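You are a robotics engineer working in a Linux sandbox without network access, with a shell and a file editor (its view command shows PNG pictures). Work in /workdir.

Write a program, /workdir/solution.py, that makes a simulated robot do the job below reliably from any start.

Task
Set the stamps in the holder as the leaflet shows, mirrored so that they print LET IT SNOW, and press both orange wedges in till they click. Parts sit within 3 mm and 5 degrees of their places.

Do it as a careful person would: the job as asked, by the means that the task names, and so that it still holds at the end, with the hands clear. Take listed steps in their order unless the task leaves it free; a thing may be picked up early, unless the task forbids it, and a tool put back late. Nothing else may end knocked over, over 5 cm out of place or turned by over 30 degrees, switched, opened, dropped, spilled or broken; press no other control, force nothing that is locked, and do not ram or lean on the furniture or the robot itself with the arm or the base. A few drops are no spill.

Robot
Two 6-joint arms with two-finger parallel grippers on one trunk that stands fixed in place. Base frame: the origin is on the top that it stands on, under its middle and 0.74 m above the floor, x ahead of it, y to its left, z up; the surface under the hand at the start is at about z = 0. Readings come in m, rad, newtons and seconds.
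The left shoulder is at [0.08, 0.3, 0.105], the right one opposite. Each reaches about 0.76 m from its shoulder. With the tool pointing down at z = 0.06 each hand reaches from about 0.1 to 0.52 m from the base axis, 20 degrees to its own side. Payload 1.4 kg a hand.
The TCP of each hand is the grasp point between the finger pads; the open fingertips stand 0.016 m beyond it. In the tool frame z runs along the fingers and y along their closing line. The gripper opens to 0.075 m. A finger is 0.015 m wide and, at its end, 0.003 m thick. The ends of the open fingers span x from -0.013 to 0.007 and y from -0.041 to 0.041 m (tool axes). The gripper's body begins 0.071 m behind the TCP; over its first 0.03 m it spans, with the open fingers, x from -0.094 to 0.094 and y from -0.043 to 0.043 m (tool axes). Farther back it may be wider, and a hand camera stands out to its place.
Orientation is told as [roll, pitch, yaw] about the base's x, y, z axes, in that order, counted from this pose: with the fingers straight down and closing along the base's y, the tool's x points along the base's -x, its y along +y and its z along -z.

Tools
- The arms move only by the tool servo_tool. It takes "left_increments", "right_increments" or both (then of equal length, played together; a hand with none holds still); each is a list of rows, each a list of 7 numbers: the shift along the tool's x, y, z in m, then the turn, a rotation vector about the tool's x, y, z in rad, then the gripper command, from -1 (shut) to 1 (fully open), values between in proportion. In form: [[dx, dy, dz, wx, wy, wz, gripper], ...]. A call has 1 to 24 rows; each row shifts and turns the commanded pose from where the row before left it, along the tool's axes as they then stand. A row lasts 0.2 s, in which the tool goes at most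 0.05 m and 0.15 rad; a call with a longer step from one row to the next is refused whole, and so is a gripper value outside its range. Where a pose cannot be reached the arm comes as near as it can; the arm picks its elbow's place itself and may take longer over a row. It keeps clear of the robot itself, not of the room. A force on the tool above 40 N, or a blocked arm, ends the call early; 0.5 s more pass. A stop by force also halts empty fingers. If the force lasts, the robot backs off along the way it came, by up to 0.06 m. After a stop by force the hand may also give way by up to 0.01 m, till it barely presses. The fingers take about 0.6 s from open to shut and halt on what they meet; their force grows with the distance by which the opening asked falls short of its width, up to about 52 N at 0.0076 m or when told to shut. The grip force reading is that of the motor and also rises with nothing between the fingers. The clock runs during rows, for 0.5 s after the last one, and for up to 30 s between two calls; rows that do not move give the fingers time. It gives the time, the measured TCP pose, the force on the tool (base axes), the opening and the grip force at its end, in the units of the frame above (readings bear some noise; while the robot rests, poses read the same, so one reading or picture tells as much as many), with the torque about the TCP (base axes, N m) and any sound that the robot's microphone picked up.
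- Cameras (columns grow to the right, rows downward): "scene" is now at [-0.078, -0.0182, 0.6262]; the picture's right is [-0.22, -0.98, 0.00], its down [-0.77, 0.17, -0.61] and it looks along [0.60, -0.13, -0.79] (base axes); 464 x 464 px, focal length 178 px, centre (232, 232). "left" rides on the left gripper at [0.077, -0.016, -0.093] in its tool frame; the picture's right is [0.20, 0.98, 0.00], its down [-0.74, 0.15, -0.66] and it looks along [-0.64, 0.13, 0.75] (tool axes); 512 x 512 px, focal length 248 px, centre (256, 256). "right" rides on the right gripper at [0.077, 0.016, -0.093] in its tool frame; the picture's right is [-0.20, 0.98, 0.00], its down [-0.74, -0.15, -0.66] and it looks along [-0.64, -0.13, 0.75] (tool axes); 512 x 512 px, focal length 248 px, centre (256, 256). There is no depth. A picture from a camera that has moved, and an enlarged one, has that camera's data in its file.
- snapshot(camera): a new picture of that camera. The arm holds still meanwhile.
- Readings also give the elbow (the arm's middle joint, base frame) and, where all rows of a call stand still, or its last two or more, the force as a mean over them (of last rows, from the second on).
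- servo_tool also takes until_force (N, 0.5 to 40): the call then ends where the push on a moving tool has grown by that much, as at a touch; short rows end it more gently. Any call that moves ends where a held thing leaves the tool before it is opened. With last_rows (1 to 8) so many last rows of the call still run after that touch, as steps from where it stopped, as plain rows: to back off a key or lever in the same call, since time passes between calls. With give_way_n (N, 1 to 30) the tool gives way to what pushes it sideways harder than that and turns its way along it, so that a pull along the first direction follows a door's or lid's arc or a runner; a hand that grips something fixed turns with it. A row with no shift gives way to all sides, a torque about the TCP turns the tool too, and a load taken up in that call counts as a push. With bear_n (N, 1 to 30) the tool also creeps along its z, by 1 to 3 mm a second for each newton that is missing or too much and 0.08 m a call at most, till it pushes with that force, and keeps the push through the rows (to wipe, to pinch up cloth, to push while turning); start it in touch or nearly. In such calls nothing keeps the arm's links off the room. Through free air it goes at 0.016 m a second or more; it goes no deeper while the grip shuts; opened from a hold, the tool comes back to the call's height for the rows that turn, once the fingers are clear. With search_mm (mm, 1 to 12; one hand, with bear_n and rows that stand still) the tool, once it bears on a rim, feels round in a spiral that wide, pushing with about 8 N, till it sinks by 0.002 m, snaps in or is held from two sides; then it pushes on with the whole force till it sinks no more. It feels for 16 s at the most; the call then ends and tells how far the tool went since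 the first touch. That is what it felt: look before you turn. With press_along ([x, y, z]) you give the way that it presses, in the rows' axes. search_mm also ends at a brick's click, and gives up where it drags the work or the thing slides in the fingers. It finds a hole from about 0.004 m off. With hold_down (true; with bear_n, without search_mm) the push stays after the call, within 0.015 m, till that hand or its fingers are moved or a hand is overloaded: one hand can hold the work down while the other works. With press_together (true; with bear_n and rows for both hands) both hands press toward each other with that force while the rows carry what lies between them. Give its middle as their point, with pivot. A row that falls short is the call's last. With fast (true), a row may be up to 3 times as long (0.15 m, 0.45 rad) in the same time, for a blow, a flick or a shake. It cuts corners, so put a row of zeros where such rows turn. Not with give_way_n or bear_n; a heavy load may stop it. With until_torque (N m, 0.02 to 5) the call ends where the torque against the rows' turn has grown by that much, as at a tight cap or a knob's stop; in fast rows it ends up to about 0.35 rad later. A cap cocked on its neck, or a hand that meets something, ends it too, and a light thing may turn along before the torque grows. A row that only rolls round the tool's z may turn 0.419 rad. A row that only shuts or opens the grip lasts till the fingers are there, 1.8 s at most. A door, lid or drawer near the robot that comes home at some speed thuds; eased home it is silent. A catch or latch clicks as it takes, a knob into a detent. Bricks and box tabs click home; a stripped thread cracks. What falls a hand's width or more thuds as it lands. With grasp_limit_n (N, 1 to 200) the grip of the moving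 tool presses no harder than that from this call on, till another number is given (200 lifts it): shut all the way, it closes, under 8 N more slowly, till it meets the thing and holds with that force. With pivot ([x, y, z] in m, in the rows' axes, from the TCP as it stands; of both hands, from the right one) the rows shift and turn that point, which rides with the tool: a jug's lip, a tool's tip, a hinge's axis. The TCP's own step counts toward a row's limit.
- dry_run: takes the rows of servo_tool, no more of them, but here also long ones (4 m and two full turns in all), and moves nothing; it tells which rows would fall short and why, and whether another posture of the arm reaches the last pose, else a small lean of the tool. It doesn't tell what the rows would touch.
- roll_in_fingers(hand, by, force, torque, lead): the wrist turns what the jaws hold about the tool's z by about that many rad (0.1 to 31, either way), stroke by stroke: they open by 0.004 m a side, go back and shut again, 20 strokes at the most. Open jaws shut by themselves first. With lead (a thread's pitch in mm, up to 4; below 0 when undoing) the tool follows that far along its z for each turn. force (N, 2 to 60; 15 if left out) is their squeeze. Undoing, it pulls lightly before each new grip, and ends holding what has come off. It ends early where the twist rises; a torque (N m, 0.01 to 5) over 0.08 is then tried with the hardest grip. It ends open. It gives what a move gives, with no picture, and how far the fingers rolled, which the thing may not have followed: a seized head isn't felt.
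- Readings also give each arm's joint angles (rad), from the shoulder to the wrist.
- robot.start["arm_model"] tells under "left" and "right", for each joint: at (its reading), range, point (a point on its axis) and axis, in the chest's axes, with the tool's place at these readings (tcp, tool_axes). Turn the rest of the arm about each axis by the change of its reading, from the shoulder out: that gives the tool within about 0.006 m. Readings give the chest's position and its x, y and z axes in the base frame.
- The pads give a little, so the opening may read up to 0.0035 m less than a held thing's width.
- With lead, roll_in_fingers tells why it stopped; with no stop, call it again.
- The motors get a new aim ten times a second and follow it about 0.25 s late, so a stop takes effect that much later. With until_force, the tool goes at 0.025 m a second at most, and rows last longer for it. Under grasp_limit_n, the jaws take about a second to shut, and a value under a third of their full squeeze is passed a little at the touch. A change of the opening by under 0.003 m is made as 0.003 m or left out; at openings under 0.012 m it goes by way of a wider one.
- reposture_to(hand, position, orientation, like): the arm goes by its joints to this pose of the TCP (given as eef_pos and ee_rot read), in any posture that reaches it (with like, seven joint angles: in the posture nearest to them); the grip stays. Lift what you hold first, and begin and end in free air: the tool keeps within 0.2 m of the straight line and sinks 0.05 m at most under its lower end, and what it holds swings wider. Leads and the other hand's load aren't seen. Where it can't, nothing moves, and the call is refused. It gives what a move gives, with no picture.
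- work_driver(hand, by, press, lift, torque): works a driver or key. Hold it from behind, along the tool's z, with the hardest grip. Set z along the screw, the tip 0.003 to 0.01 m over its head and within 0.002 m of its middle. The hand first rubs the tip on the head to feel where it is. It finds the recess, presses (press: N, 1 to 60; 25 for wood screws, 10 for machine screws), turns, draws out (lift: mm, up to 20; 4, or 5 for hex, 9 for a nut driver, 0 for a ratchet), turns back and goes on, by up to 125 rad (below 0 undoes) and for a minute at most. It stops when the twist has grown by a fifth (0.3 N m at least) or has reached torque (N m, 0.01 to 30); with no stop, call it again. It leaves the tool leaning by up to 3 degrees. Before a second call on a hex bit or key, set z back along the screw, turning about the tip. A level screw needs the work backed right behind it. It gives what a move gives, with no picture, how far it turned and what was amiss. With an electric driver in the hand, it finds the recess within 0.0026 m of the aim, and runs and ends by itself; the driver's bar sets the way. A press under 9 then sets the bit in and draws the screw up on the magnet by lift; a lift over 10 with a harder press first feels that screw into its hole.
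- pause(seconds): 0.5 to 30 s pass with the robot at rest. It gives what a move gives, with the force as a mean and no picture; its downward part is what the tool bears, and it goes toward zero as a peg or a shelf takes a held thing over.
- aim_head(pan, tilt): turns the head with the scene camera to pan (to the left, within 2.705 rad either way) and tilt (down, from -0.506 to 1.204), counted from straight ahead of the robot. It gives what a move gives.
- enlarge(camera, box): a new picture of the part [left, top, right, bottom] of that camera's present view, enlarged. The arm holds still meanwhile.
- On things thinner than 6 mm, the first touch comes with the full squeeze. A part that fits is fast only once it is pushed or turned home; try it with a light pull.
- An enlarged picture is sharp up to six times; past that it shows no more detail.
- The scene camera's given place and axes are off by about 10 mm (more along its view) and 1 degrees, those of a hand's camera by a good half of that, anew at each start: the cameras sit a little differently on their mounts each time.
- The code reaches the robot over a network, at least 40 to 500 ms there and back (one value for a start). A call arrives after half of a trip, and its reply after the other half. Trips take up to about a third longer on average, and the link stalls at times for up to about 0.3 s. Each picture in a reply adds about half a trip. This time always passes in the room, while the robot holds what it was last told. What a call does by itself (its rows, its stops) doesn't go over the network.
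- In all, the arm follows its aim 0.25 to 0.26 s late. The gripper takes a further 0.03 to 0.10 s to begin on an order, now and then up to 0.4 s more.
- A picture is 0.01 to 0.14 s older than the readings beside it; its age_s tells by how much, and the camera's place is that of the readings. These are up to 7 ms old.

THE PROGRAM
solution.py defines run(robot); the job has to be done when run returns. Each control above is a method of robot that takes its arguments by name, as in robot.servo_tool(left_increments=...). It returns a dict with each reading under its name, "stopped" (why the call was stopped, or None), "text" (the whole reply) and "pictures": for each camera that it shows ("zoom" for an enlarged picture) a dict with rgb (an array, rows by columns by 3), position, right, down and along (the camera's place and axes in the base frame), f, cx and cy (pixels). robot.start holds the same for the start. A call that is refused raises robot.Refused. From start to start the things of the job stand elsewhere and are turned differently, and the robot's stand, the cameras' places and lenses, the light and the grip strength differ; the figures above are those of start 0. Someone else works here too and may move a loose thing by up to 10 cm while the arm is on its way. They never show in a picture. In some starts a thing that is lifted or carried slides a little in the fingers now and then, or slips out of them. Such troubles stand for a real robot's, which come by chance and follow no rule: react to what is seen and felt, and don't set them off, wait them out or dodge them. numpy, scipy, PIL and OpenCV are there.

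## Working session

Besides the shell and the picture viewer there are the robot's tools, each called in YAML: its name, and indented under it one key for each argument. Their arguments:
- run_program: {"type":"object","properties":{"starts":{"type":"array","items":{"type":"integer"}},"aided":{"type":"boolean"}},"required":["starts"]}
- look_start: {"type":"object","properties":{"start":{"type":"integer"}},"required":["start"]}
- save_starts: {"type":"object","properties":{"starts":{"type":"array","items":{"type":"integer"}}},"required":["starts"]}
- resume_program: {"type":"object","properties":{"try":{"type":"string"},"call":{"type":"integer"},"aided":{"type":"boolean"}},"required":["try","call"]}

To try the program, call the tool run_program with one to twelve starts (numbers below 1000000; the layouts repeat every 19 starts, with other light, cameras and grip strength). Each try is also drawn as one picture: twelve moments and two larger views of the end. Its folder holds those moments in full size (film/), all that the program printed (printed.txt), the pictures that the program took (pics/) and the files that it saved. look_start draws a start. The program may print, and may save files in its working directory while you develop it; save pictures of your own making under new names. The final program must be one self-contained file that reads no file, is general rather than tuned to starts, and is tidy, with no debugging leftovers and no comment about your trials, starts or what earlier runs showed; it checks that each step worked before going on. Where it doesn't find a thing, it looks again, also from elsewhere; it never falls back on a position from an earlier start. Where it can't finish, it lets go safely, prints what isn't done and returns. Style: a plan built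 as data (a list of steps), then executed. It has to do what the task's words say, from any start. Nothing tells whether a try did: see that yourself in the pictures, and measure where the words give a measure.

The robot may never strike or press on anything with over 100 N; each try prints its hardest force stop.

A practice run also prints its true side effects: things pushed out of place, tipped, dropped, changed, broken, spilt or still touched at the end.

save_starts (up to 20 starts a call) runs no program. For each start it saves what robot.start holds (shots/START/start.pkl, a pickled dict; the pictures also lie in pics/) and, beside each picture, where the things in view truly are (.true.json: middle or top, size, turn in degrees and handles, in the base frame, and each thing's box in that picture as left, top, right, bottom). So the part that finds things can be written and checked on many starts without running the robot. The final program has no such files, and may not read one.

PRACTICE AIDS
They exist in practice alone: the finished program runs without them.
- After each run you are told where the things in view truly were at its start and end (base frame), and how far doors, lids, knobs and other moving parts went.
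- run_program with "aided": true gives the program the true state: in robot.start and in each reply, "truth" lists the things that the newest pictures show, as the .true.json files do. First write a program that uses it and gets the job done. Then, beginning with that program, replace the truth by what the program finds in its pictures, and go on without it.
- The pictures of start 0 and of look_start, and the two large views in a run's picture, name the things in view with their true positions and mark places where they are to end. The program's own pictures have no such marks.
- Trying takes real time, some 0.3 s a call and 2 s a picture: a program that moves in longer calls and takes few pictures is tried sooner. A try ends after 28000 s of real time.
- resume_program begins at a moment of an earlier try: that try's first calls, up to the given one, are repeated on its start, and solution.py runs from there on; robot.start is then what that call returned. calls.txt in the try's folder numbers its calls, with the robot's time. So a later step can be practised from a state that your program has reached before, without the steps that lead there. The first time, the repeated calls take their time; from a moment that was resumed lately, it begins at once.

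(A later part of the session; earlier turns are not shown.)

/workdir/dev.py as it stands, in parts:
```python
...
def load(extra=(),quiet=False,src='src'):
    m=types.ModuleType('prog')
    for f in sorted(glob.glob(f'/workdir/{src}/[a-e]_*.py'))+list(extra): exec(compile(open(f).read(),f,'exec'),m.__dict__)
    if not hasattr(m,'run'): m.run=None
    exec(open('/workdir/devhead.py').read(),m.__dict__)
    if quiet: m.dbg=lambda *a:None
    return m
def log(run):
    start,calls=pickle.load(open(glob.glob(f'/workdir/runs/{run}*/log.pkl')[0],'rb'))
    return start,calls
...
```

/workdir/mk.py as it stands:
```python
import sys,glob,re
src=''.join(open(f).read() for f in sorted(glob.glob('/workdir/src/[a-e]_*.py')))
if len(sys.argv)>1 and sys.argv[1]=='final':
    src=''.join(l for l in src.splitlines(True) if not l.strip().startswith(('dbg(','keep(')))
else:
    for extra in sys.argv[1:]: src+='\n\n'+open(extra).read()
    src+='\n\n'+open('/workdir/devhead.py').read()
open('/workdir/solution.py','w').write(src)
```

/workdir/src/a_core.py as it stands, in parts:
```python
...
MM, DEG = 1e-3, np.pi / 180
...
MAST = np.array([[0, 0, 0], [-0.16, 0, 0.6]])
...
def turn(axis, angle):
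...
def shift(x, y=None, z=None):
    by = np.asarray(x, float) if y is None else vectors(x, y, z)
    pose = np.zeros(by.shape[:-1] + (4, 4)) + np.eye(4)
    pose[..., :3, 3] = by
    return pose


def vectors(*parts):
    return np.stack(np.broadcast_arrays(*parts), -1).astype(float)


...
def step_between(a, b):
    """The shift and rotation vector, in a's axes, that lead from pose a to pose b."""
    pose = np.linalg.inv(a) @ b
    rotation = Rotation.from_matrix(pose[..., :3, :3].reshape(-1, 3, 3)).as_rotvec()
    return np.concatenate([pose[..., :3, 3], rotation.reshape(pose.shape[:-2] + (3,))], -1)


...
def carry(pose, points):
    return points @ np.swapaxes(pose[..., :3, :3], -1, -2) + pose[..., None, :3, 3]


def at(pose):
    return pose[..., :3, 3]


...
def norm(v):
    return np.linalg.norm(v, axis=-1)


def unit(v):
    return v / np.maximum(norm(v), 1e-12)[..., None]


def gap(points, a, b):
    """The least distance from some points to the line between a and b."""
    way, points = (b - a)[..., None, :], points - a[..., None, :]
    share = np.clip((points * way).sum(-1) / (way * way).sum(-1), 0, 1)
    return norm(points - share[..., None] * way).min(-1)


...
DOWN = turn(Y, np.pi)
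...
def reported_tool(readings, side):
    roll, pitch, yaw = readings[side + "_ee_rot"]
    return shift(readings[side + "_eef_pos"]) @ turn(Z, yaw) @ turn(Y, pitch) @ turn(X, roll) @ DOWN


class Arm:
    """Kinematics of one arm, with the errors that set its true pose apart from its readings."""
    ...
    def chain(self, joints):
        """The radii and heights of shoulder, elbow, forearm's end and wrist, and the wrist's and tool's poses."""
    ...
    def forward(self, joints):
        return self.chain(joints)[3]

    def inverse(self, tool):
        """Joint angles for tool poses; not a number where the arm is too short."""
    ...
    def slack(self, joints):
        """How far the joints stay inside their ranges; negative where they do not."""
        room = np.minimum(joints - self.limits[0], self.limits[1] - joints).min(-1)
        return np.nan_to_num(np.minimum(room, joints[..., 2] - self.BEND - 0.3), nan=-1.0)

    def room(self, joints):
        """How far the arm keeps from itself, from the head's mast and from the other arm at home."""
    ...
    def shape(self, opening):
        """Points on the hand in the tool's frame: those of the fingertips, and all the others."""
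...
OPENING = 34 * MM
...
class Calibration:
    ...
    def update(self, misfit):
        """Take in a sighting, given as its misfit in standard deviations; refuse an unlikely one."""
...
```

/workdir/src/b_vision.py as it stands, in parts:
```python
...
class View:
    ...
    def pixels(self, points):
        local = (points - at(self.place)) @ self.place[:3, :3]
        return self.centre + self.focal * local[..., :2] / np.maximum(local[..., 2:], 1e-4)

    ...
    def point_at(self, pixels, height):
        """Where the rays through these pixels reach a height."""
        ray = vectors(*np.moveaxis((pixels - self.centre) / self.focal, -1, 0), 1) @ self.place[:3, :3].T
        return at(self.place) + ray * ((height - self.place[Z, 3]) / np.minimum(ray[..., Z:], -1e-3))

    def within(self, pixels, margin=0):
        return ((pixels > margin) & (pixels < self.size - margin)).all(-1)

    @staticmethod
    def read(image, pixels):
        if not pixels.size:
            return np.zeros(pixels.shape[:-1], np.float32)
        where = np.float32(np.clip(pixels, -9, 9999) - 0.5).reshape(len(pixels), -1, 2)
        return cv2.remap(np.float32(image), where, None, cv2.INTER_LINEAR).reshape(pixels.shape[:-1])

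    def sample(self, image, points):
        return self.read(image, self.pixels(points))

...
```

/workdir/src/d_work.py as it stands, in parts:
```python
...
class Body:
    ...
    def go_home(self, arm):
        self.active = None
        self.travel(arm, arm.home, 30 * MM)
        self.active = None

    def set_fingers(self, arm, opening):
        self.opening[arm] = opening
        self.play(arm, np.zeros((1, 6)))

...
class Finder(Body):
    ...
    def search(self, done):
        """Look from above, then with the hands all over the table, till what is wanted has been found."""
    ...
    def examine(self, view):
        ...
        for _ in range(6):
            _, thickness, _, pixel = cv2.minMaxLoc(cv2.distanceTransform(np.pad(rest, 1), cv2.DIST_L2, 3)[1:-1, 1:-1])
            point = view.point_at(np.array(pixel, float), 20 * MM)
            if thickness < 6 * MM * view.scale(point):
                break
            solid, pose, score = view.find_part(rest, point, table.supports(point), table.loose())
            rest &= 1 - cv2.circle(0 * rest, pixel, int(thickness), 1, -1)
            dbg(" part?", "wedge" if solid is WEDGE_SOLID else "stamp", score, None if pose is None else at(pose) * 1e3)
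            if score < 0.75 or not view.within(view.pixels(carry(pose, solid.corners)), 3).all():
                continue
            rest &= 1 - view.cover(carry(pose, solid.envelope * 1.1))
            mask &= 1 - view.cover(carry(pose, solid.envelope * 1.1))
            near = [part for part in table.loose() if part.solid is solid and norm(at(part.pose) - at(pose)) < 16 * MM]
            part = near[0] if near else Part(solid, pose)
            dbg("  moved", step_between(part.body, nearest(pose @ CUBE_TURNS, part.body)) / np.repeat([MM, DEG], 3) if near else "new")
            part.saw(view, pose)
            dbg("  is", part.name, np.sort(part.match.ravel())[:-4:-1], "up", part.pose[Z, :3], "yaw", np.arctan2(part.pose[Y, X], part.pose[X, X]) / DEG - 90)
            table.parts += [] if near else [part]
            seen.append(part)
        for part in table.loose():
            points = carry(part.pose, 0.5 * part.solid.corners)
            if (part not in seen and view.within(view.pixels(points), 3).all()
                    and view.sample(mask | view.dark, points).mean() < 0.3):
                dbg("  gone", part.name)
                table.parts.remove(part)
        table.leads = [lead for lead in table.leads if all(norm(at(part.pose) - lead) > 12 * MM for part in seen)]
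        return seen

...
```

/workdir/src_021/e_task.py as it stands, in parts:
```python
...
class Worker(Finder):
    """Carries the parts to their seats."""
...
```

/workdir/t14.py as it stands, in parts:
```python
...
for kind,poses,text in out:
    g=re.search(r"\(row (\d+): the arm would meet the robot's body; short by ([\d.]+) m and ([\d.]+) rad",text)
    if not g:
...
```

View /workdir/pics/fit.png

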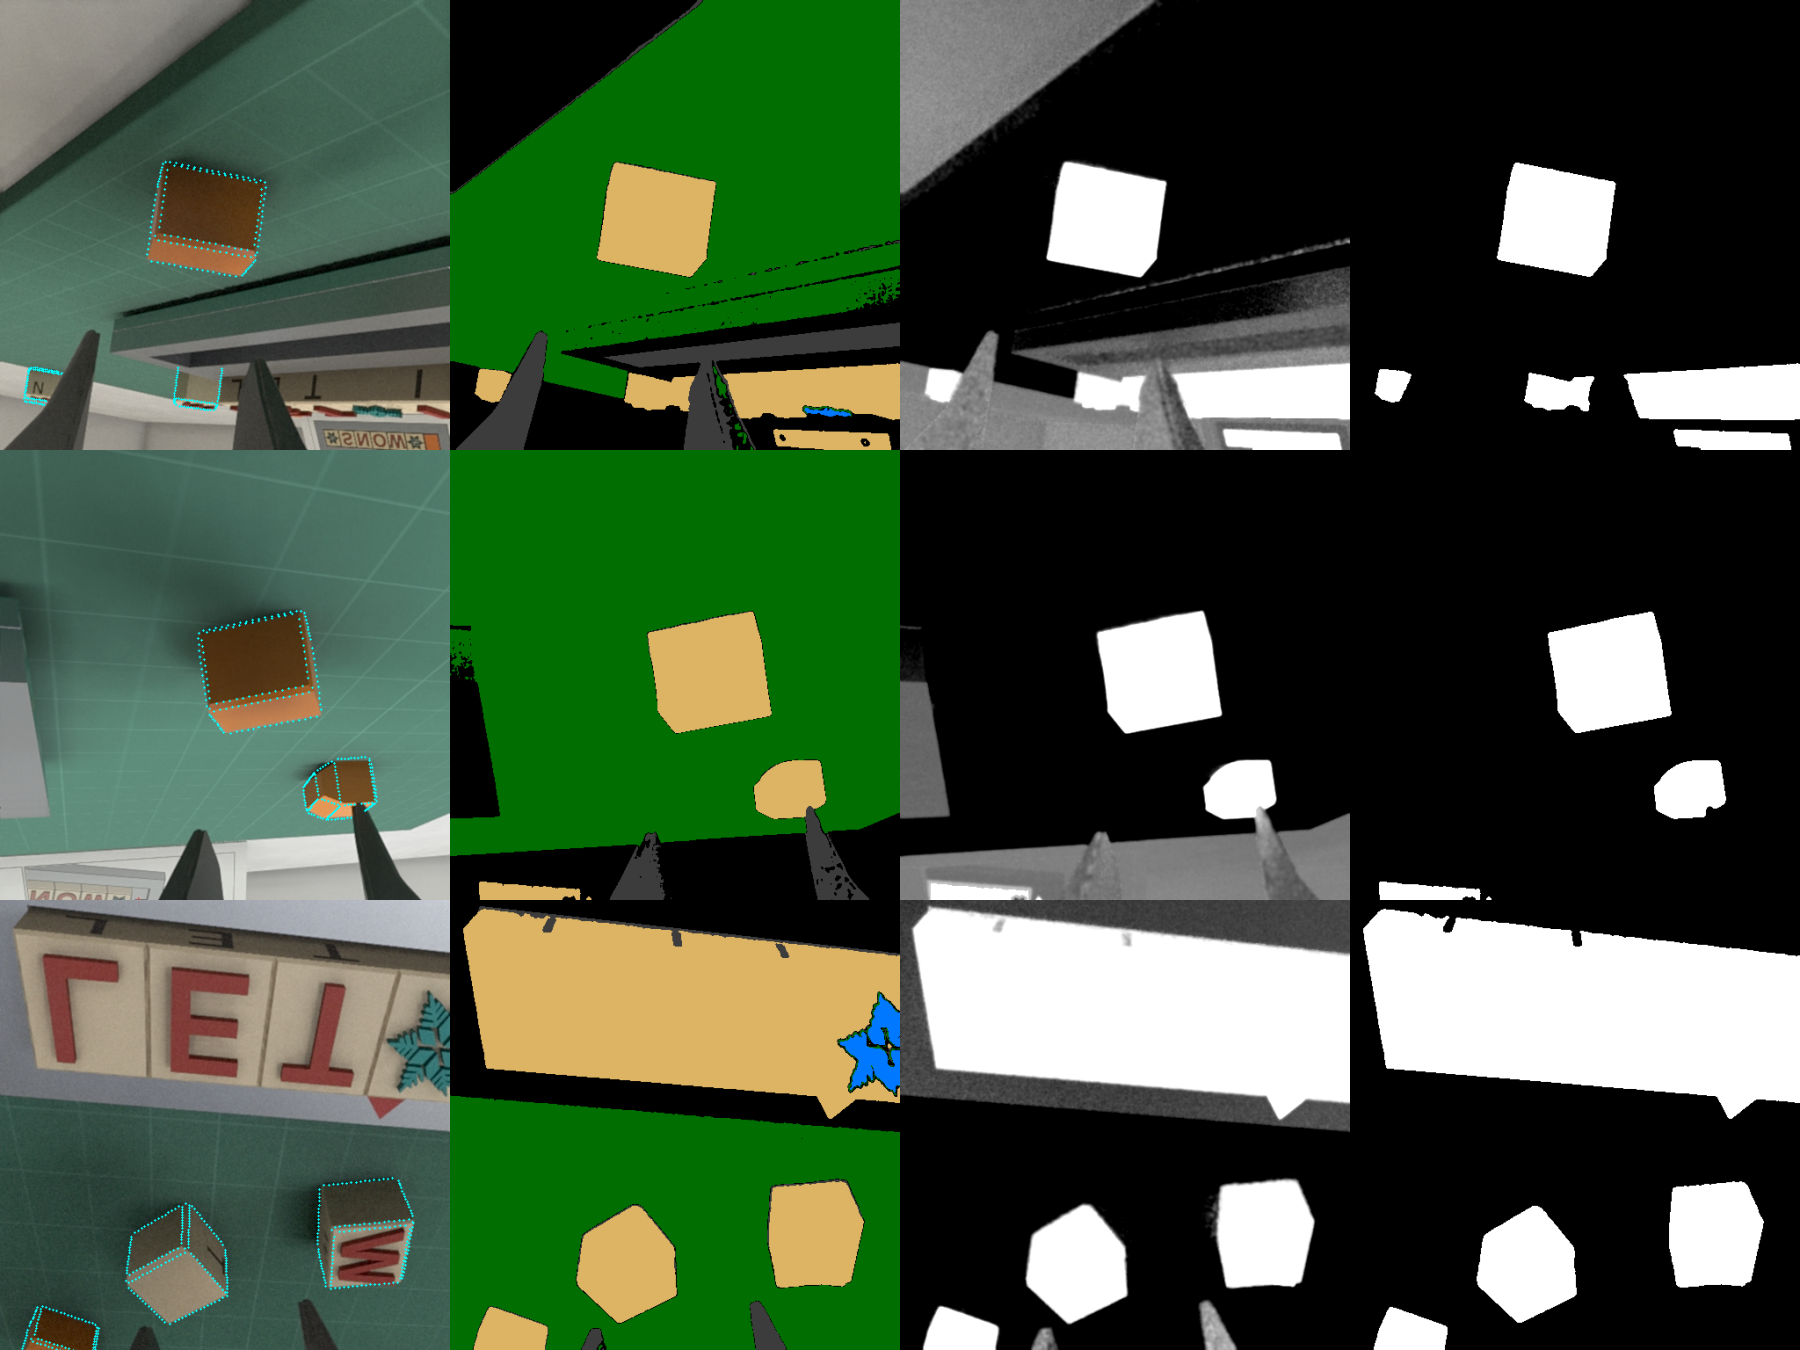

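```bash
cd /workdir; python3 - <<'EOF'
from dev import *
m=load(quiet=True)
O=pickle.load(open('reg_new.pkl','rb')); D=[d for f in sorted(glob.glob('data/*.pkl')) for d in pickle.load(open(f,'rb'))]
R=[]
for o,d in zip(O,D):
    c=m.at(d['raw'][1])
    for k,(n,p,s) in enumerate(o['seen']):
        v=c-m.at(p); R.append((v[2]/m.norm(v),m.norm(v),k,o['run'],o['call'],n))
for r in sorted(R)[:40]: print(round(r[0],2),round(r[1],3),*r[2:])
print(np.percentile([r[1] for r in R],[1,50,90,99,100]))
EOF
```

```text
0.1 0.462 2 021_start111 269 None
0.12 0.522 3 021_start110 229 None
0.14 0.343 1 021_start111 269 None
0.15 0.397 1 019_start100 235 None
0.19 0.298 1 021_start109 214 None
0.21 0.31 1 019_start105 272 S
0.22 0.285 1 019_start101 266 wedge
0.24 0.24 1 021_start118 275 wedge
0.25 0.268 2 021_start110 229 wedge
0.26 0.242 1 021_start106 344 S
0.29 0.21 1 021_start110 229 None
0.31 0.157 0 021_start111 481 *
0.35 0.282 1 019_start100 93 T
0.35 0.137 0 021_start110 525 wedge
0.37 0.144 0 021_start109 434 wedge
0.39 0.153 0 021_start111 269 wedge
0.39 0.149 0 021_start121 247 wedge
0.39 0.153 0 019_start101 472 wedge
0.4 0.146 0 021_start121 440 wedge
0.4 0.142 0 021_start111 490 *
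0.41 0.232 2 019_start100 93 N
0.42 0.153 0 021_start111 559 wedge
0.42 0.214 0 021_start106 572 *
0.42 0.146 0 021_start118 275 wedge
0.42 0.305 0 021_start106 574 *
0.43 0.154 0 021_start110 290 wedge
0.43 0.214 0 021_start106 48 *
0.43 0.144 0 021_start109 418 wedge
0.43 0.302 0 021_start106 50 *
0.43 0.216 0 021_start106 626 *
0.43 0.137 0 019_start101 480 wedge
0.43 0.216 0 021_start106 678 *
0.43 0.3 0 021_start106 624 *
0.43 0.304 0 021_start106 680 *
0.44 0.148 0 019_start101 266 wedge
0.44 0.142 0 021_start110 229 T
0.44 0.141 0 019_start101 496 wedge
0.46 0.146 0 019_start100 235 wedge
0.46 0.145 0 021_start109 214 wedge
0.46 0.16 0 021_start118 517 wedge
[0.14 0.17 0.19 0.31 0.52]
```

```bash
cd /workdir; python3 - <<'EOF'
p='src/b_vision.py'; s=open(p).read()
s=s.replace('''    @staticmethod
    def read(image, pixels):''','''    def shows_well(self, points):
        """Whether these points are all in the picture, and neither far off nor seen at a graze."""
        sight = at(self.place) - points.mean(0)
        return self.within(self.pixels(points), 3).all() and sight[Z] > 1.3 * sight @ sight

    @staticmethod
    def read(image, pixels):''')
open(p,'w').write(s)
p='src/d_work.py'; s=open(p).read()
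s=s.replace("if score < 0.75 or not view.within(view.pixels(carry(pose, solid.corners)), 3).all():","if score < 0.75 or not view.shows_well(carry(pose, solid.corners)):")
s=s.replace('''            if (part not in seen and view.within(view.pixels(points), 3).all()
                    and view.sample(mask | view.dark, points).mean() < 0.3):''','''            if part not in seen and view.shows_well(points) and view.sample(mask | view.dark, points).mean() < 0.3:''')
open(p,'w').write(s)
EOF
cat t20.py; cat x_self.py; grep -h -B1 "MISHAP" runs/021_start118/notes.txt runs/021_start110/notes.txt | cut -c1-330
```

```text
# how the room model meets the probed limits, and how random paths fare
from dev import *
import time
m=load(quiet=True);globals().update({k:v for k,v in m.__dict__.items() if k[0]!='_'})
st=pickle.load(open('shots/0/start.pkl','rb'));arms=[Arm(h,st) for h in('right','left')]
B,OK=pickle.load(open('selfb.pkl','rb'))
for k in B: print(k,np.percentile(arms[0].room(np.array([q for T,q in B[k]]))*1e3,[0,5,25,50,75,95,100]))
p=st['pictures']['scene'];v=View(p,reported_camera(p),white_balance([p]));tb=Table(arms);tb.holder=shift(.305,-.12,HOLDER_TOP);tb.lay_out(v)
rng=np.random.default_rng(0)
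for arm in arms:
    Q=[arm.home,arm.ready]
    for _ in range(60):
        j,_=lookouts(tb,arm,np.r_[rng.uniform(0,.5),rng.uniform(-.6,.3),.02],[.17,.22,.3],.018)
        if len(j): Q.append(j[rng.integers(len(j))])
    sky=tb.terrain().widened(.014,SKYLINE);pts=np.vstack(arm.shape(OPENING));R=[];t=time.time()
    for _ in range(200):
        i,j=rng.choice(len(Q),2,replace=False);P=find_path(sky,arm,pts,Q[i],Q[j],.012)
        R.append([arm.room(P).min()*1e3,sky.clearance(arm.tool(P),pts).min()*1e3,arm.slack(P).min(),np.abs(np.diff(P,axis=0)).max(1).sum()/abs(Q[i]-Q[j]).max()])
    print(arm.side,len(Q),(time.time()-t)/200);print(np.percentile(R,[0,1,5,50,95,100],axis=0).T)
def run(robot):
    import pickle
    w = Worker(robot)
    right, left = w.arms
    w.go_home(left)
    rng = np.random.default_rng(0)
    out = []
    here = right.forward(w.joints[right])
    def probe(kind, poses):
        poses = np.array([here, *poses])
        rows = [[*map(float, r), -0.1] for r in step_between(poses[:-1], poses[1:])]
        try:
            r = robot.dry_run(right_increments=rows)
        except robot.Refused as e:
            out.append((kind, poses, "REFUSED " + str(e))); return
        out.append((kind, poses, r["text"]))
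        if len(out) < 6: print(r)
    w.opening[right] = OPENING
    w.set_fingers(right, OPENING)
    here = reported_tool(w.readings, "right")
    for k in range(700):
        yaw, tilt = rng.uniform(-115, 115) * DEG, rng.uniform(-45, 30) * DEG
        if k % 2:
            a = shift(0.06 + 0.33, -0.3, rng.uniform(0.02, 0.2)) @ turn(Z, yaw) @ turn(Y, tilt) @ DOWN
            probe("base", [a, shift(-0.3, 0, 0) @ a])
        else:
            r, z = rng.uniform(0.17, 0.55), rng.uniform(0.02, 0.25)
            local = shift(r, 0, z) @ turn(Z, yaw) @ turn(Y, tilt) @ DOWN
            probe("trunk", [shift(0.06, -0.3, 0) @ turn(Z, s * DEG) @ local for s in np.arange(0, 121, 10)])
    pickle.dump(out, open("probes.pkl", "wb"))
[183]   play right 17 t 366.300 [  76.29 -431.47   78.97] F [0.2, -0.2, 0.1] w 0.034  ["right hand out of reach, approached as far as the arm can: row 14 (row 14: the arm would meet the robot's body; short by 0.011 m and 0.122 rad)"]
[183] MISHAP a pose was out of reach
--
[187]   play right 13 t 379.800 [  85.47 -429.47   73.91] F [2.1, -0.7, 1.1] w 0.034  ["right hand out of reach, approached as far as the arm can: row 10 (row 10: the arm would meet the robot's body; short by 0.006 m and 0.017 rad)"]
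[187] MISHAP a pose was out of reach
--
[190]   play right 13 t 389.300 [  76.27 -429.63   79.03] F [0.8, -0.9, 1.4] w 0.034  ["right hand out of reach, approached as far as the arm can: row 10 (row 10: the arm would meet the robot's body; short by 0.006 m and 0.0 rad)"]
[190] MISHAP a pose was out of reach
--
[194]   play right 4 t 402.700 [  86.38 -428.75   77.5 ] F [-1.2, 0.9, -0.6] w 0.034  ["right hand out of reach, approached as far as the arm can: row 1 (row 1: the arm would meet the robot's body; short by 0.009 m and 0.07 rad)"]
[194] MISHAP a pose was out of reach
--
[199]   play right 3 t 420.300 [  61.7  -434.31   77.52] F [-1.5, -1.5, 0.4] w 0.034  ["right hand out of reach, approached as far as the arm can: row 2 (row 2: the arm would meet the robot's body; short by 0.011 m and 0.105 rad)"]
[199] MISHAP a pose was out of reach
--
[420]   play right 8 t 842.100 [ 153.14 -145.98   49.81] F [-1.0, -0.1, 1.0] w 0.034  ["right hand out of reach, approached as far as the arm can: row 3 (row 3: the arm would meet the robot's body; short by 0.004 m and 0.0 rad)"]
[420] MISHAP a pose was out of reach
--
[203]   play right 22 t 362.600 [ 366.58 -169.17   94.04] F [2.1, 1.0, 0.4] w 0.000 stopped in row 15 (right hand): the held thing left the tool; the commanded pose is now the measured one ['stopped in row 15 (right hand): the held thing left the tool; the commanded pose is now the measured one']
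[203] MISHAP the part slipped out
--
[237]   play right 9 t 434.900 [ 172.11 -124.11   50.87] F [-0.4, -0.8, 1.8] w 0.023  ["right hand out of reach, approached as far as the arm can: row 8 (row 8: the arm would meet the robot's body; short by 0.004 m and 0.0 rad)"]
[237] MISHAP a pose was out of reach
```

```bash
cd /workdir; cat > t28.py <<'EOF'
from dev import *
import re
m=load(quiet=True);globals().update({k:v for k,v in m.__dict__.items() if k[0]!='_'})
def terms(arm,joints,pts):
    radii, heights, _, tool = arm.chain(joints)
    links = carry(shift(*arm.base, 0) @ turn(Z, joints[..., 0]), vectors(radii, 0, heights))
    shoulder, elbow, fe, _ = np.moveaxis(links, -2, 0)
    hand=carry(tool,pts); foot=vectors(*arm.base,[0,arm.SHOULDER[1]])
    out=[]
    for a,b in (foot,(shoulder,elbow),MAST):
        g=np.array([gap(h[None],a,b) for h in hand]); out.append((round(g.min()*1e3),(pts[g.argmin()]*1e3).round().astype(int).tolist()))
    return out,round(gap(np.linspace(elbow,fe,8),*MAST)*1e3)
for run in sorted(glob.glob('runs/02*'))+sorted(glob.glob('runs/019*')):
    if not glob.glob(run+'/log.pkl'): continue
    st,calls=log(run[5:]); arms={h:Arm(h,st) for h in ('right','left')}
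    for i,(n,k,r) in enumerate(calls):
        if 'would meet' in r.get('text',''):
            side='right' if 'right_increments' in k else 'left'; arm=arms[side]
            q=arm.inverse(reported_tool(r,side)); pts=arm.shape(OPENING)[1]
            print(run,i+1,side,q,round(arm.room(q)*1e3),terms(arm,q,pts),re.findall('short by ([\d.]+) m',r['text']), re.findall('row (\d+):',r['text']),len(k[side+'_increments']))
B,OK=pickle.load(open('selfb.pkl','rb')); arm=arms['right']; pts=arm.shape(OPENING)[1]
for T,q in B['base'][:400:8]: print(q,round(arm.room(q)*1e3),terms(arm,q,pts))
EOF
python3 t28.py 2>&1 | cut -c1-230
```

```text
/workdir/t28.py:20: SyntaxWarning: invalid escape sequence '\d'
  print(run,i+1,side,q,round(arm.room(q)*1e3),terms(arm,q,pts),re.findall('short by ([\d.]+) m',r['text']), re.findall('row (\d+):',r['text']),len(k[side+'_increments']))
/workdir/t28.py:20: SyntaxWarning: invalid escape sequence '\d'
  print(run,i+1,side,q,round(arm.room(q)*1e3),terms(arm,q,pts),re.findall('short by ([\d.]+) m',r['text']), re.findall('row (\d+):',r['text']),len(k[side+'_increments']))
Traceback (most recent call last):
  File "/workdir/t28.py", line 19, in <module>
    q=arm.inverse(reported_tool(r,side)); pts=arm.shape(OPENING)[1]
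                  ~~~~~~~~~~~~~^^^^^^^^
  File "/workdir/src/a_core.py", line 170, in reported_tool
    roll, pitch, yaw = readings[side + "_ee_rot"]
                       ~~~~~~~~^^^^^^^^^^^^^^^^^^
KeyError: 'right_ee_rot'
```

```bash
cd /workdir; sed -i "s/if 'would meet' in r.get('text',''):/if n=='servo_tool' and 'would meet' in r.get('text',''):/" t28.py; python3 -W ignore t28.py 2>&1 | cut -c1-230
```

```text
runs/021_start110 237 right [ 1.63  0.19  2.22  1.09  2.1  -0.82] 18 ([(163, [10, 50, -58]), (132, [91, 39, -115]), (50, [-85, 0, -190])], 103) ['0.004'] ['8'] 9
runs/021_start118 183 right [-1.86 -0.52  2.42  1.29  1.5   1.22] 17 ([(82, [-3, -45, -38]), (63, [-14, -45, -38]), (382, [-82, -50, -58])], 261) ['0.011'] ['14'] 17
runs/021_start118 187 right [-0.88 -0.3   2.37  1.28  1.77 -0.79] 22 ([(85, [8, 45, -38]), (67, [8, 45, -38]), (382, [107, 42, -101])], 280) ['0.006'] ['10'] 13
runs/021_start118 190 right [-1.22 -0.55  2.4   1.27  1.52 -1.14] 15 ([(79, [10, 50, -58]), (60, [8, 45, -38]), (374, [107, 42, -101])], 217) ['0.006'] ['10'] 13
runs/021_start118 194 right [-1.27 -0.5   2.38  1.4   1.9   1.88] 18 ([(82, [-35, -45, -38]), (63, [-24, -45, -38]), (380, [-97, -50, -58])], 228) ['0.009'] ['1'] 4
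runs/021_start118 199 right [-2.22 -0.3   2.41  1.29  1.26  0.86] 22 ([(84, [10, -50, -58]), (68, [-5, -50, -58]), (381, [-66, -50, -58])], 313) ['0.011'] ['2'] 3
runs/021_start118 420 right [ 1.34 -0.78  2.7   0.73  2.07  0.68] 25 ([(83, [86, -3, -127]), (70, [86, -3, -127]), (167, [10, 50, -58])], 262) ['0.004'] ['3'] 8
runs/019_start101 85 right [ 2.12 -0.3   2.08  0.97  1.57  0.05] -23 ([(125, [114, 4, -101]), (100, [114, 4, -101]), (8, [-97, -50, -58])], 144) ['0.005'] ['23'] 24
runs/019_start102 50 right [-0.86 -0.94  2.31  1.16  1.6  -0.03] 0 ([(54, [94, -1, -79]), (28, [114, 3, -101]), (297, [106, 42, -101])], 154) ['0.002'] ['10'] 24
runs/019_start102 78 left [-1.83  0.11  0.98  1.26  1.78  0.71] -20 ([(336, [107, -42, -101]), (200, [77, -36, -127]), (12, [-97, -50, -80])], 153) ['0.008'] ['9'] 24
runs/019_start102 79 left [-1.83  0.11  0.98  1.26  1.78  0.71] -20 ([(336, [107, -42, -101]), (200, [77, -36, -127]), (12, [-97, -50, -80])], 153) ['0.04'] ['1'] 24
runs/019_start102 80 left [-1.83  0.11  0.98  1.26  1.78  0.71] -21 ([(336, [107, -42, -101]), (201, [77, -36, -127]), (12, [-97, -50, -80])], 153) ['0.042'] ['1'] 24
runs/019_start102 81 left [-1.83  0.11  0.98  1.26  1.78  0.71] -21 ([(336, [107, -42, -101]), (200, [77, -36, -127]), (12, [-97, -50, -80])], 153) ['0.041'] ['1'] 24
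runs/019_start102 82 left [-1.83  0.11  0.98  1.26  1.78  0.71] -21 ([(336, [107, -42, -101]), (200, [77, -36, -127]), (12, [-97, -50, -80])], 153) ['0.037'] ['1'] 20
runs/019_start102 83 left [-1.83  0.11  0.98  1.26  1.78  0.71] -21 ([(336, [107, -42, -101]), (201, [77, -36, -127]), (12, [-97, -50, -80])], 153) ['0.037'] ['1'] 24
runs/019_start102 84 left [-1.83  0.11  0.98  1.26  1.78  0.71] -21 ([(336, [107, -42, -101]), (201, [77, -36, -127]), (12, [-97, -50, -80])], 153) ['0.038'] ['1'] 24
runs/019_start102 85 left [-1.83  0.11  0.98  1.26  1.78  0.71] -21 ([(336, [107, -42, -101]), (200, [77, -36, -127]), (12, [-97, -50, -80])], 153) ['0.04'] ['1'] 24
runs/019_start102 86 left [-1.83  0.11  0.98  1.26  1.78  0.71] -21 ([(336, [107, -42, -101]), (200, [77, -36, -127]), (12, [-97, -50, -80])], 153) ['0.042'] ['1'] 24
runs/019_start102 87 left [-1.83  0.11  0.98  1.26  1.78  0.71] -21 ([(336, [107, -42, -101]), (200, [77, -36, -127]), (12, [-97, -50, -80])], 153) ['0.04'] ['1'] 24
runs/019_start102 88 left [-1.83  0.11  0.98  1.26  1.78  0.71] -22 ([(336, [107, -42, -101]), (200, [77, -36, -127]), (11, [-97, -50, -80])], 154) ['0.038'] ['1'] 24
runs/019_start102 89 left [-1.83  0.11  0.98  1.26  1.78  0.71] -22 ([(335, [107, -42, -101]), (200, [77, -36, -127]), (11, [-97, -50, -80])], 154) ['0.041'] ['1'] 24
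runs/019_start102 90 left [-1.83  0.11  0.98  1.26  1.78  0.71] -22 ([(335, [107, -42, -101]), (200, [77, -36, -127]), (11, [-97, -50, -80])], 154) ['0.041'] ['1'] 24
runs/019_start102 91 left [-1.83  0.11  0.98  1.26  1.78  0.71] -22 ([(335, [107, -42, -101]), (200, [77, -36, -127]), (11, [-97, -50, -80])], 154) ['0.04'] ['1'] 19
runs/019_start102 92 left [-1.83  0.11  0.98  1.26  1.78  0.71] -22 ([(335, [107, -42, -101]), (200, [77, -36, -127]), (11, [-97, -50, -80])], 154) ['0.038'] ['1'] 24
runs/019_start102 93 left [-1.83  0.11  0.98  1.26  1.78  0.71] -22 ([(335, [107, -42, -101]), (200, [77, -36, -127]), (11, [-97, -50, -80])], 154) ['0.041'] ['1'] 24
runs/019_start102 94 left [-1.83  0.11  0.98  1.26  1.78  0.71] -22 ([(335, [107, -42, -101]), (200, [77, -36, -127]), (11, [-97, -50, -80])], 154) ['0.041'] ['1'] 24
runs/019_start102 95 left [-1.83  0.11  0.98  1.26  1.78  0.71] -22 ([(335, [107, -42, -101]), (200, [77, -36, -127]), (11, [-97, -50, -80])], 154) ['0.041'] ['1'] 24
runs/019_start102 96 left [-1.83  0.11  0.98  1.26  1.78  0.71] -22 ([(335, [107, -42, -101]), (200, [77, -36, -127]), (11, [-97, -50, -80])], 154) ['0.041'] ['1'] 24
runs/019_start102 97 left [-1.83  0.11  0.98  1.26  1.78  0.71] -22 ([(335, [107, -42, -101]), (200, [77, -36, -127]), (11, [-97, -50, -80])], 154) ['0.038'] ['1'] 24
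runs/019_start102 98 left [-1.83  0.11  0.98  1.26  1.78  0.71] -22 ([(335, [107, -42, -101]), (200, [77, -36, -127]), (11, [-97, -50, -80])], 154) ['0.039'] ['1'] 24
runs/019_start102 99 left [-1.83  0.11  0.98  1.26  1.78  0.71] -22 ([(335, [107, -42, -101]), (200, [77, -36, -127]), (11, [-97, -50, -80])], 154) ['0.041'] ['1'] 24
runs/019_start102 100 left [-1.83  0.11  0.98  1.26  1.78  0.71] -22 ([(335, [107, -42, -101]), (200, [77, -36, -127]), (11, [-97, -50, -80])], 154) ['0.035'] ['1'] 24
runs/019_start102 101 left [-1.83  0.11  0.98  1.26  1.78  0.71] -22 ([(335, [107, -42, -101]), (200, [77, -36, -127]), (11, [-97, -50, -80])], 154) ['0.041'] ['1'] 24
runs/019_start102 102 left [-1.83  0.11  0.98  1.26  1.78  0.71] -22 ([(335, [107, -42, -101]), (200, [77, -36, -127]), (11, [-97, -50, -80])], 154) ['0.042'] ['1'] 24
runs/019_start102 103 left [-1.83  0.11  0.98  1.26  1.78  0.71] -22 ([(335, [107, -42, -101]), (200, [77, -36, -127]), (11, [-97, -50, -80])], 154) ['0.037'] ['1'] 24
runs/019_start102 104 left [-1.83  0.11  0.98  1.26  1.78  0.71] -22 ([(335, [107, -42, -101]), (200, [77, -36, -127]), (11, [-97, -50, -80])], 154) ['0.041'] ['1'] 24
runs/019_start102 105 left [-1.83  0.11  0.98  1.26  1.78  0.71] -22 ([(335, [107, -42, -101]), (200, [77, -36, -127]), (11, [-97, -50, -80])], 154) ['0.041'] ['1'] 24
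runs/019_start102 106 left [-1.83  0.11  0.98  1.26  1.78  0.71] -22 ([(335, [107, -42, -101]), (200, [77, -36, -127]), (11, [-97, -50, -80])], 154) ['0.039'] ['1'] 24
runs/019_start102 107 left [-1.83  0.11  0.98  1.26  1.78  0.71] -22 ([(335, [107, -42, -101]), (200, [77, -36, -127]), (11, [-97, -50, -80])], 154) ['0.039'] ['1'] 24
runs/019_start102 108 left [-1.83  0.11  0.98  1.26  1.78  0.71] -22 ([(335, [107, -42, -101]), (200, [77, -36, -127]), (11, [-97, -50, -80])], 154) ['0.041'] ['1'] 24
runs/019_start102 109 left [-1.83  0.11  0.98  1.26  1.78  0.71] -22 ([(335, [107, -42, -101]), (200, [77, -36, -127]), (11, [-97, -50, -80])], 154) ['0.039'] ['1'] 24
runs/019_start102 110 left [-1.83  0.11  0.98  1.26  1.78  0.71] -22 ([(335, [107, -42, -101]), (200, [77, -36, -127]), (11, [-97, -50, -80])], 154) ['0.04'] ['1'] 24
runs/019_start102 111 left [-1.83  0.11  0.98  1.26  1.78  0.71] -22 ([(335, [107, -42, -101]), (200, [77, -36, -127]), (11, [-97, -50, -80])], 154) ['0.04'] ['1'] 24
runs/019_start102 112 left [-1.83  0.11  0.98  1.26  1.78  0.71] -22 ([(335, [107, -42, -101]), (200, [77, -36, -127]), (11, [-97, -50, -80])], 154) ['0.042'] ['1'] 24
runs/019_start102 113 left [-1.83  0.11  0.98  1.26  1.78  0.71] -22 ([(335, [107, -42, -101]), (200, [77, -36, -127]), (11, [-97, -50, -80])], 154) ['0.041'] ['1'] 24
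runs/019_start102 114 left [-1.83  0.11  0.98  1.26  1.78  0.71] -22 ([(335, [107, -42, -101]), (200, [77, -36, -127]), (11, [-97, -50, -80])], 154) ['0.037'] ['1'] 24
runs/019_start102 115 left [-1.83  0.11  0.98  1.26  1.78  0.71] -22 ([(335, [107, -42, -101]), (200, [77, -36, -127]), (11, [-97, -50, -80])], 154) ['0.039'] ['1'] 24
runs/019_start102 116 left [-1.83  0.11  0.98  1.26  1.78  0.71] -22 ([(335, [107, -42, -101]), (200, [77, -36, -127]), (11, [-97, -50, -80])], 154) ['0.039'] ['1'] 24
runs/019_start102 117 left [-1.83  0.11  0.98  1.26  1.78  0.71] -22 ([(335, [107, -42, -101]), (200, [77, -36, -127]), (11, [-97, -50, -80])], 154) ['0.039'] ['1'] 24
runs/019_start102 118 left [-1.83  0.11  0.98  1.26  1.78  0.71] -22 ([(335, [107, -42, -101]), (200, [77, -36, -127]), (11, [-97, -50, -80])], 154) ['0.043'] ['1'] 24
runs/019_start105 181 right [ 1.09 -0.33  2.45  0.93  1.82  0.25] -3 ([(47, [115, 4, -101]), (32, [115, 4, -101]), (189, [-21, 50, -58])], 254) ['0.004'] ['7'] 8
[-0.79 -0.47  2.68  1.06  1.26  1.18] 7 ([(65, [-36, -50, -58]), (50, [-45, -50, -105]), (325, [8, -42, -29])], 241)
[ 0.67 -0.25  2.43  1.33  1.79 -0.51] -7 ([(57, [8, 42, -29]), (38, [8, 45, -38]), (238, [-97, 50, -80])], 320)
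[ 0.54 -0.56  2.46  1.32  1.68 -0.91] -7 ([(55, [8, 45, -38]), (39, [8, 45, -38]), (242, [-97, 50, -58])], 328)
[ 0.47 -0.65  2.43  1.38  1.61 -1.09] -6 ([(57, [-3, 45, -38]), (40, [-3, 45, -38]), (245, [-97, 50, -58])], 331)
[ 0.8  -0.29  2.47  1.32  1.85 -0.65] -5 ([(57, [8, 45, -38]), (41, [10, 50, -58]), (219, [-97, 50, -105])], 300)
[-0.11 -0.57  2.38  1.36  1.57  0.18] -10 ([(69, [8, -17, -12]), (27, [95, 0, -79]), (250, [106, 43, -101])], 287)
[ 0.53 -0.25  2.48  1.2   1.73 -0.5 ] -5 ([(61, [87, 39, -79]), (41, [92, 40, -115]), (252, [-97, 50, -58])], 329)
[ 0.3  -0.34  2.35  1.34  1.65 -0.36] -12 ([(72, [87, 39, -79]), (20, [106, 43, -101]), (298, [-51, 50, -58])], 331)
[ 0.59 -0.65  2.44  1.4   1.67 -1.15] -6 ([(57, [-14, 45, -38]), (40, [-24, 45, -38]), (242, [-97, 50, -58])], 327)
[ 0.09 -0.75  2.58  0.69  1.73  0.22] -5 ([(58, [115, 4, -101]), (41, [100, 1, -115]), (271, [106, 43, -101])], 311)
[-0.02 -0.79  2.27  1.36  1.51 -0.19] -4 ([(73, [91, 19, -79]), (23, [110, 23, -101]), (292, [106, 43, -101])], 298)
[ 0.   -0.47  2.33  1.04  1.54 -0.12] 8 ([(61, [115, 4, -101]), (36, [110, 23, -101]), (304, [106, 43, -101])], 304)
[ 0.63 -0.62  2.46  1.37  1.7  -1.04] -6 ([(55, [-3, 45, -38]), (38, [-14, 45, -38]), (238, [-97, 50, -58])], 323)
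[ 0.03 -0.6   2.33  1.23  1.5  -0.38] -5 ([(58, [87, 39, -79]), (24, [106, 43, -101]), (320, [10, 50, -58])], 305)
[ 0.76 -0.94  2.6   1.28  2.32  1.29] -3 ([(46, [10, -50, -80]), (36, [10, -50, -105]), (207, [106, 43, -101])], 314)
[ 0.02 -0.77  2.56  0.61  1.6   0.04] 3 ([(67, [115, 4, -101]), (49, [100, 1, -115]), (295, [106, 43, -101])], 303)
[-0.1  -0.74  2.3   1.44  1.69  0.71] 12 ([(66, [8, -29, -12]), (48, [8, -29, -12]), (229, [110, 23, -101])], 285)
[-0.37 -0.71  2.46  1.36  1.08 -1.49] -6 ([(57, [10, 50, -58]), (40, [10, 50, -58]), (297, [-97, 50, -58])], 245)
[ 0.12 -0.62  2.51  1.31  1.9   1.76] 0 ([(63, [-21, -50, -58]), (43, [-21, -50, -58]), (260, [115, 4, -101])], 315)
[ 0.08 -0.68  2.4   1.47  1.37 -1.8 ] -4 ([(60, [-35, 42, -29]), (42, [-35, 42, -29]), (270, [-96, 45, -52])], 310)
[-0.79 -0.53  2.56  1.24  1.28  1.15] -1 ([(63, [-36, -50, -58]), (45, [-36, -50, -58]), (328, [8, -42, -29])], 229)
[-0.88 -0.85  2.49  1.51  0.81 -1.59] -9 ([(47, [87, 39, -79]), (37, [72, 36, -92]), (316, [-51, 50, -58])], 165)
```

```bash
cd /workdir; ls runs; python3 - <<'EOF'
import pickle,glob
f=glob.glob('runs/*/probes.pkl'); print(f)
P=pickle.load(open(f[-1],'rb'))
for k,p,t in P[:8]: print(k,t,'\n')
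EOF
```

```text
002_start1
003_start11
004_start0
005_start0
005_start11
006_start0
007_start8
008_start8
009_start8
010_start8
011_start8
012_start3
012_start8
013_start3
014_start3
015_start3
016_start3
017_start3
018_start3
019_start100
019_start101
019_start102
019_start105
020_start0
021_start106
021_start109
021_start110
021_start111
021_start118
021_start121
['runs/020_start0/probes.pkl']
trunk every row is in reach 

base right hand would fall short: row 1, 2 (row 1: joint 4 at its end (1 is at the shoulder); short by 0.005 m and 0.873 rad; no clear posture reaches the last pose from here) 

trunk right hand would fall short: row 1, 2, 3, 4, 5, 6, 7, 8, 9, 10, 11, 12, 13 (row 1: joint 4 at its end (1 is at the shoulder); short by 0.173 m and 0.785 rad; no clear posture reaches the last pose from here) 

base right hand would fall short: row 2 (row 2: the arm would meet the robot's body; short by 0.096 m and 0.0 rad; no clear posture reaches the last pose from here) 

trunk right hand would fall short: row 13 (row 13: the arm would meet the robot's body; short by 0.064 m and 0.122 rad; no clear posture reaches the last pose from here) 

base right hand would fall short: row 2 (row 2: the arm would meet the robot's body; short by 0.081 m and 0.0 rad; no clear posture reaches the last pose from here) 

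trunk right hand would fall short: row 1, 2, 3, 4, 5, 6, 7, 8, 9, 10, 11, 12, 13 (row 1: joint 4 at its end (1 is at the shoulder); short by 0.059 m and 1.03 rad; no clear posture reaches the last pose from here; it does with the tool turned by [0.052, 0.262, -0.017] rad about the base axes) 

base right hand would fall short: row 1, 2 (row 1: joint 4 at its end (1 is at the shoulder); short by 0.06 m and 0.628 rad; no clear posture reaches the last pose from here) 
```

```bash
cd /workdir; cat > x_self2.py <<'EOF'
def run(robot):
    import pickle
    w = Worker(robot)
    right, left = w.arms
    w.go_home(left)
    rng = np.random.default_rng(1)
    out = []
    w.set_fingers(right, OPENING)
    here = reported_tool(w.readings, "right")
    q0 = w.joints[right]
    while len(out) < 600:
        swing = rng.uniform(-135, 100) * DEG
        yaw, tilt, roll = rng.uniform(-115, 115) * DEG, rng.uniform(-40, 30) * DEG, rng.uniform(-15, 15) * DEG
        z = rng.uniform(0.02, 0.11)
        frame = shift(0.06, -0.3, 0) @ turn(Z, swing)
        line = frame @ shift(np.linspace(0.27, 0.04, 47), 0, z) @ turn(Z, yaw) @ turn(Y, tilt) @ turn(X, roll) @ DOWN
        q = right.inverse(line)
        ok = right.slack(q) > 0.02
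        n = len(ok) if ok.all() else ok.argmin()
        if n < 5 or right.room(q[:n]).min() > 0.012 or right.room(q[0]) < 0.05: continue
        poses = np.array([here, *right.forward(np.linspace(q0, q[0], 10)[1:]), line[n - 1]])
        rows = [[*map(float, r), -0.1] for r in step_between(poses[:-1], poses[1:])]
        try: text = robot.dry_run(right_increments=rows)["text"]
        except robot.Refused as e: text = "REFUSED " + str(e)
        out.append((poses[-2:], text))
    pickle.dump(out, open("probes.pkl", "wb"))
EOF
python3 mk.py x_self2.py
```

```text
(no output)
```

run_program:
  starts: [118]

```text
start 118: the program ran to its end; ended at 194 s after 602 calls; force stops 0; side effects: none; picture: runs/022_start118/film.png
truly, at the start (base frame, m): letter l stamp middle [0.328, -0.168, 0.021], turned -90.0 degrees; letter e stamp middle [0.225, -0.543, 0.021], turned -36.0 degrees; letter t stamp middle [0.403, -0.637, 0.021], turned 98.0 degrees; snowflake peg stamp middle [0.212, -0.044, 0.021], turned -137.0 degrees; letter i stamp middle [0.07, -0.424, 0.013], turned -3.0 degrees; letter t stamp middle [0.449, -0.107, 0.021], turned 143.0 degrees; snowflake peg stamp middle [0.279, -0.007, 0.021], turned -85.0 degrees; letter s stamp middle [0.391, 0.046, 0.012], turned -107.0 degrees; letter n stamp middle [0.453, -0.562, 0.021], turned -70.0 degrees; letter o stamp middle [0.156, -0.142, 0.012], turned -121.0 degrees; letter w stamp middle [0.36, -0.489, 0.021], turned 114.0 degrees; snowflake peg stamp middle [0.14, -0.429, 0.013], turned 62.0 degrees; locking wedge middle [0.367, -0.111, 0.017], turned -89.0 degrees; locking wedge middle [0.476, -0.385, 0.017], turned -104.0 degrees; snowflake t-shirt middle [0.283, 0.179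, 0.032], its own corners (two of the hem, then the upper outer ends) [[0.204, 0.175, 0.001], [0.276, 0.183, 0.001], [0.332, 0.081, 0.001], [0.228, 0.256, 0.001]], the middle of its top edge [0.367, 0.156, 0.005], 20% lying open; stamp holder middle [0.305, -0.32, 0.018], turned -90.0 degrees
truly, at the end (base frame, m): letter l stamp middle [0.328, -0.168, 0.021], turned -90.0 degrees; letter e stamp middle [0.225, -0.543, 0.021], turned -36.0 degrees; letter t stamp middle [0.403, -0.637, 0.021], turned 98.0 degrees; snowflake peg stamp middle [0.212, -0.044, 0.021], turned -137.0 degrees; letter i stamp middle [0.07, -0.424, 0.013], turned -3.0 degrees; letter t stamp middle [0.449, -0.107, 0.021], turned 143.0 degrees; snowflake peg stamp middle [0.279, -0.007, 0.021], turned -85.0 degrees; letter s stamp middle [0.391, 0.046, 0.012], turned -107.0 degrees; letter n stamp middle [0.453, -0.562, 0.021], turned -70.0 degrees; letter o stamp middle [0.156, -0.142, 0.012], turned -121.0 degrees; letter w stamp middle [0.36, -0.489, 0.021], turned 114.0 degrees; snowflake peg stamp middle [0.14, -0.429, 0.013], turned 62.0 degrees; locking wedge middle [0.367, -0.111, 0.017], turned -89.0 degrees; locking wedge middle [0.476, -0.385, 0.017], turned -104.0 degrees; stamp holder middle [0.305, -0.32, 0.018], turned -90.0 degrees; green project board middle [0.345, -0.32, 0.004], turned -90.0 degrees
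```

```bash
cd /workdir; cat > t29.py <<'EOF'
from dev import *
import re
m=load(quiet=True);globals().update({k:v for k,v in m.__dict__.items() if k[0]!='_'})
st=pickle.load(open('shots/0/start.pkl','rb'));arm=Arm('right',st)
P=pickle.load(open('runs/022_start118/probes.pkl','rb'));B=[];ok=[];other=0
for (a,b),t in P:
    if 'every row' in t: ok.append(arm.inverse(b)); continue
    g=re.search(r"fall short: row 10 \(row 10: the arm would meet the robot's body; short by ([\d.]+) m",t)
    if not g: other+=1; continue
    B.append(arm.inverse(shift(unit(at(a)-at(b))*float(g[1]))@b))
B=np.array(B);ok=np.array(ok);print(len(B),len(ok),other)
r=arm.room(B)*1e3
for lo in range(-135,100,20):
    s=(B[:,0]/DEG>lo)&(B[:,0]/DEG<lo+20); so=(ok[:,0]/DEG>lo)&(ok[:,0]/DEG<lo+20)
    print(lo,s.sum(),np.percentile(r[s],[0,25,50,75,100]) if s.any() else '',so.sum(),np.percentile(arm.room(ok[so])*1e3,[0,50,100]) if so.any() else '')
pickle.dump((B,ok),open('selfc.pkl','wb'))
EOF
python3 t29.py
```

```text
574 26 0
-135 31 [-19.59  -8.56  -3.6    3.49  41.95] 2 [-4.79 -4.77 -4.75]
-115 43 [-12.16  -1.87   4.85  24.1   44.88] 1 [7.66 7.66 7.66]
-95 56 [-14.27  -4.01   0.33  16.75  37.59] 3 [-4.76  3.55  6.76]
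-75 61 [-12.32  -3.26   1.1    8.46  32.54] 4 [-6.52  3.1   9.89]
-55 65 [-16.26  -4.62  -2.03   1.42  36.47] 1 [1.49 1.49 1.49]
-35 63 [-19.53  -5.11  -1.83   1.22  20.21] 4 [-8.14 -4.31  5.7 ]
-15 59 [-19.8   -7.24  -2.99  -0.     8.43] 3 [-3.97  2.25  6.03]
5 51 [-12.95  -4.79  -1.4    0.51   8.07] 2 [-3.78  2.1   7.98]
25 57 [-13.56  -4.53  -2.34   3.01  29.08] 1 [-3.37 -3.37 -3.37]
45 36 [-12.14  -5.49  -1.78   3.69  41.03] 1 [11.17 11.17 11.17]
65 28 [-9.89 -4.17 -1.23  7.58 35.95] 1 [-0.23 -0.23 -0.23]
85 6 [-7.05 -4.85 -1.71 11.9  34.03] 1 [4.58 4.58 4.58]
```

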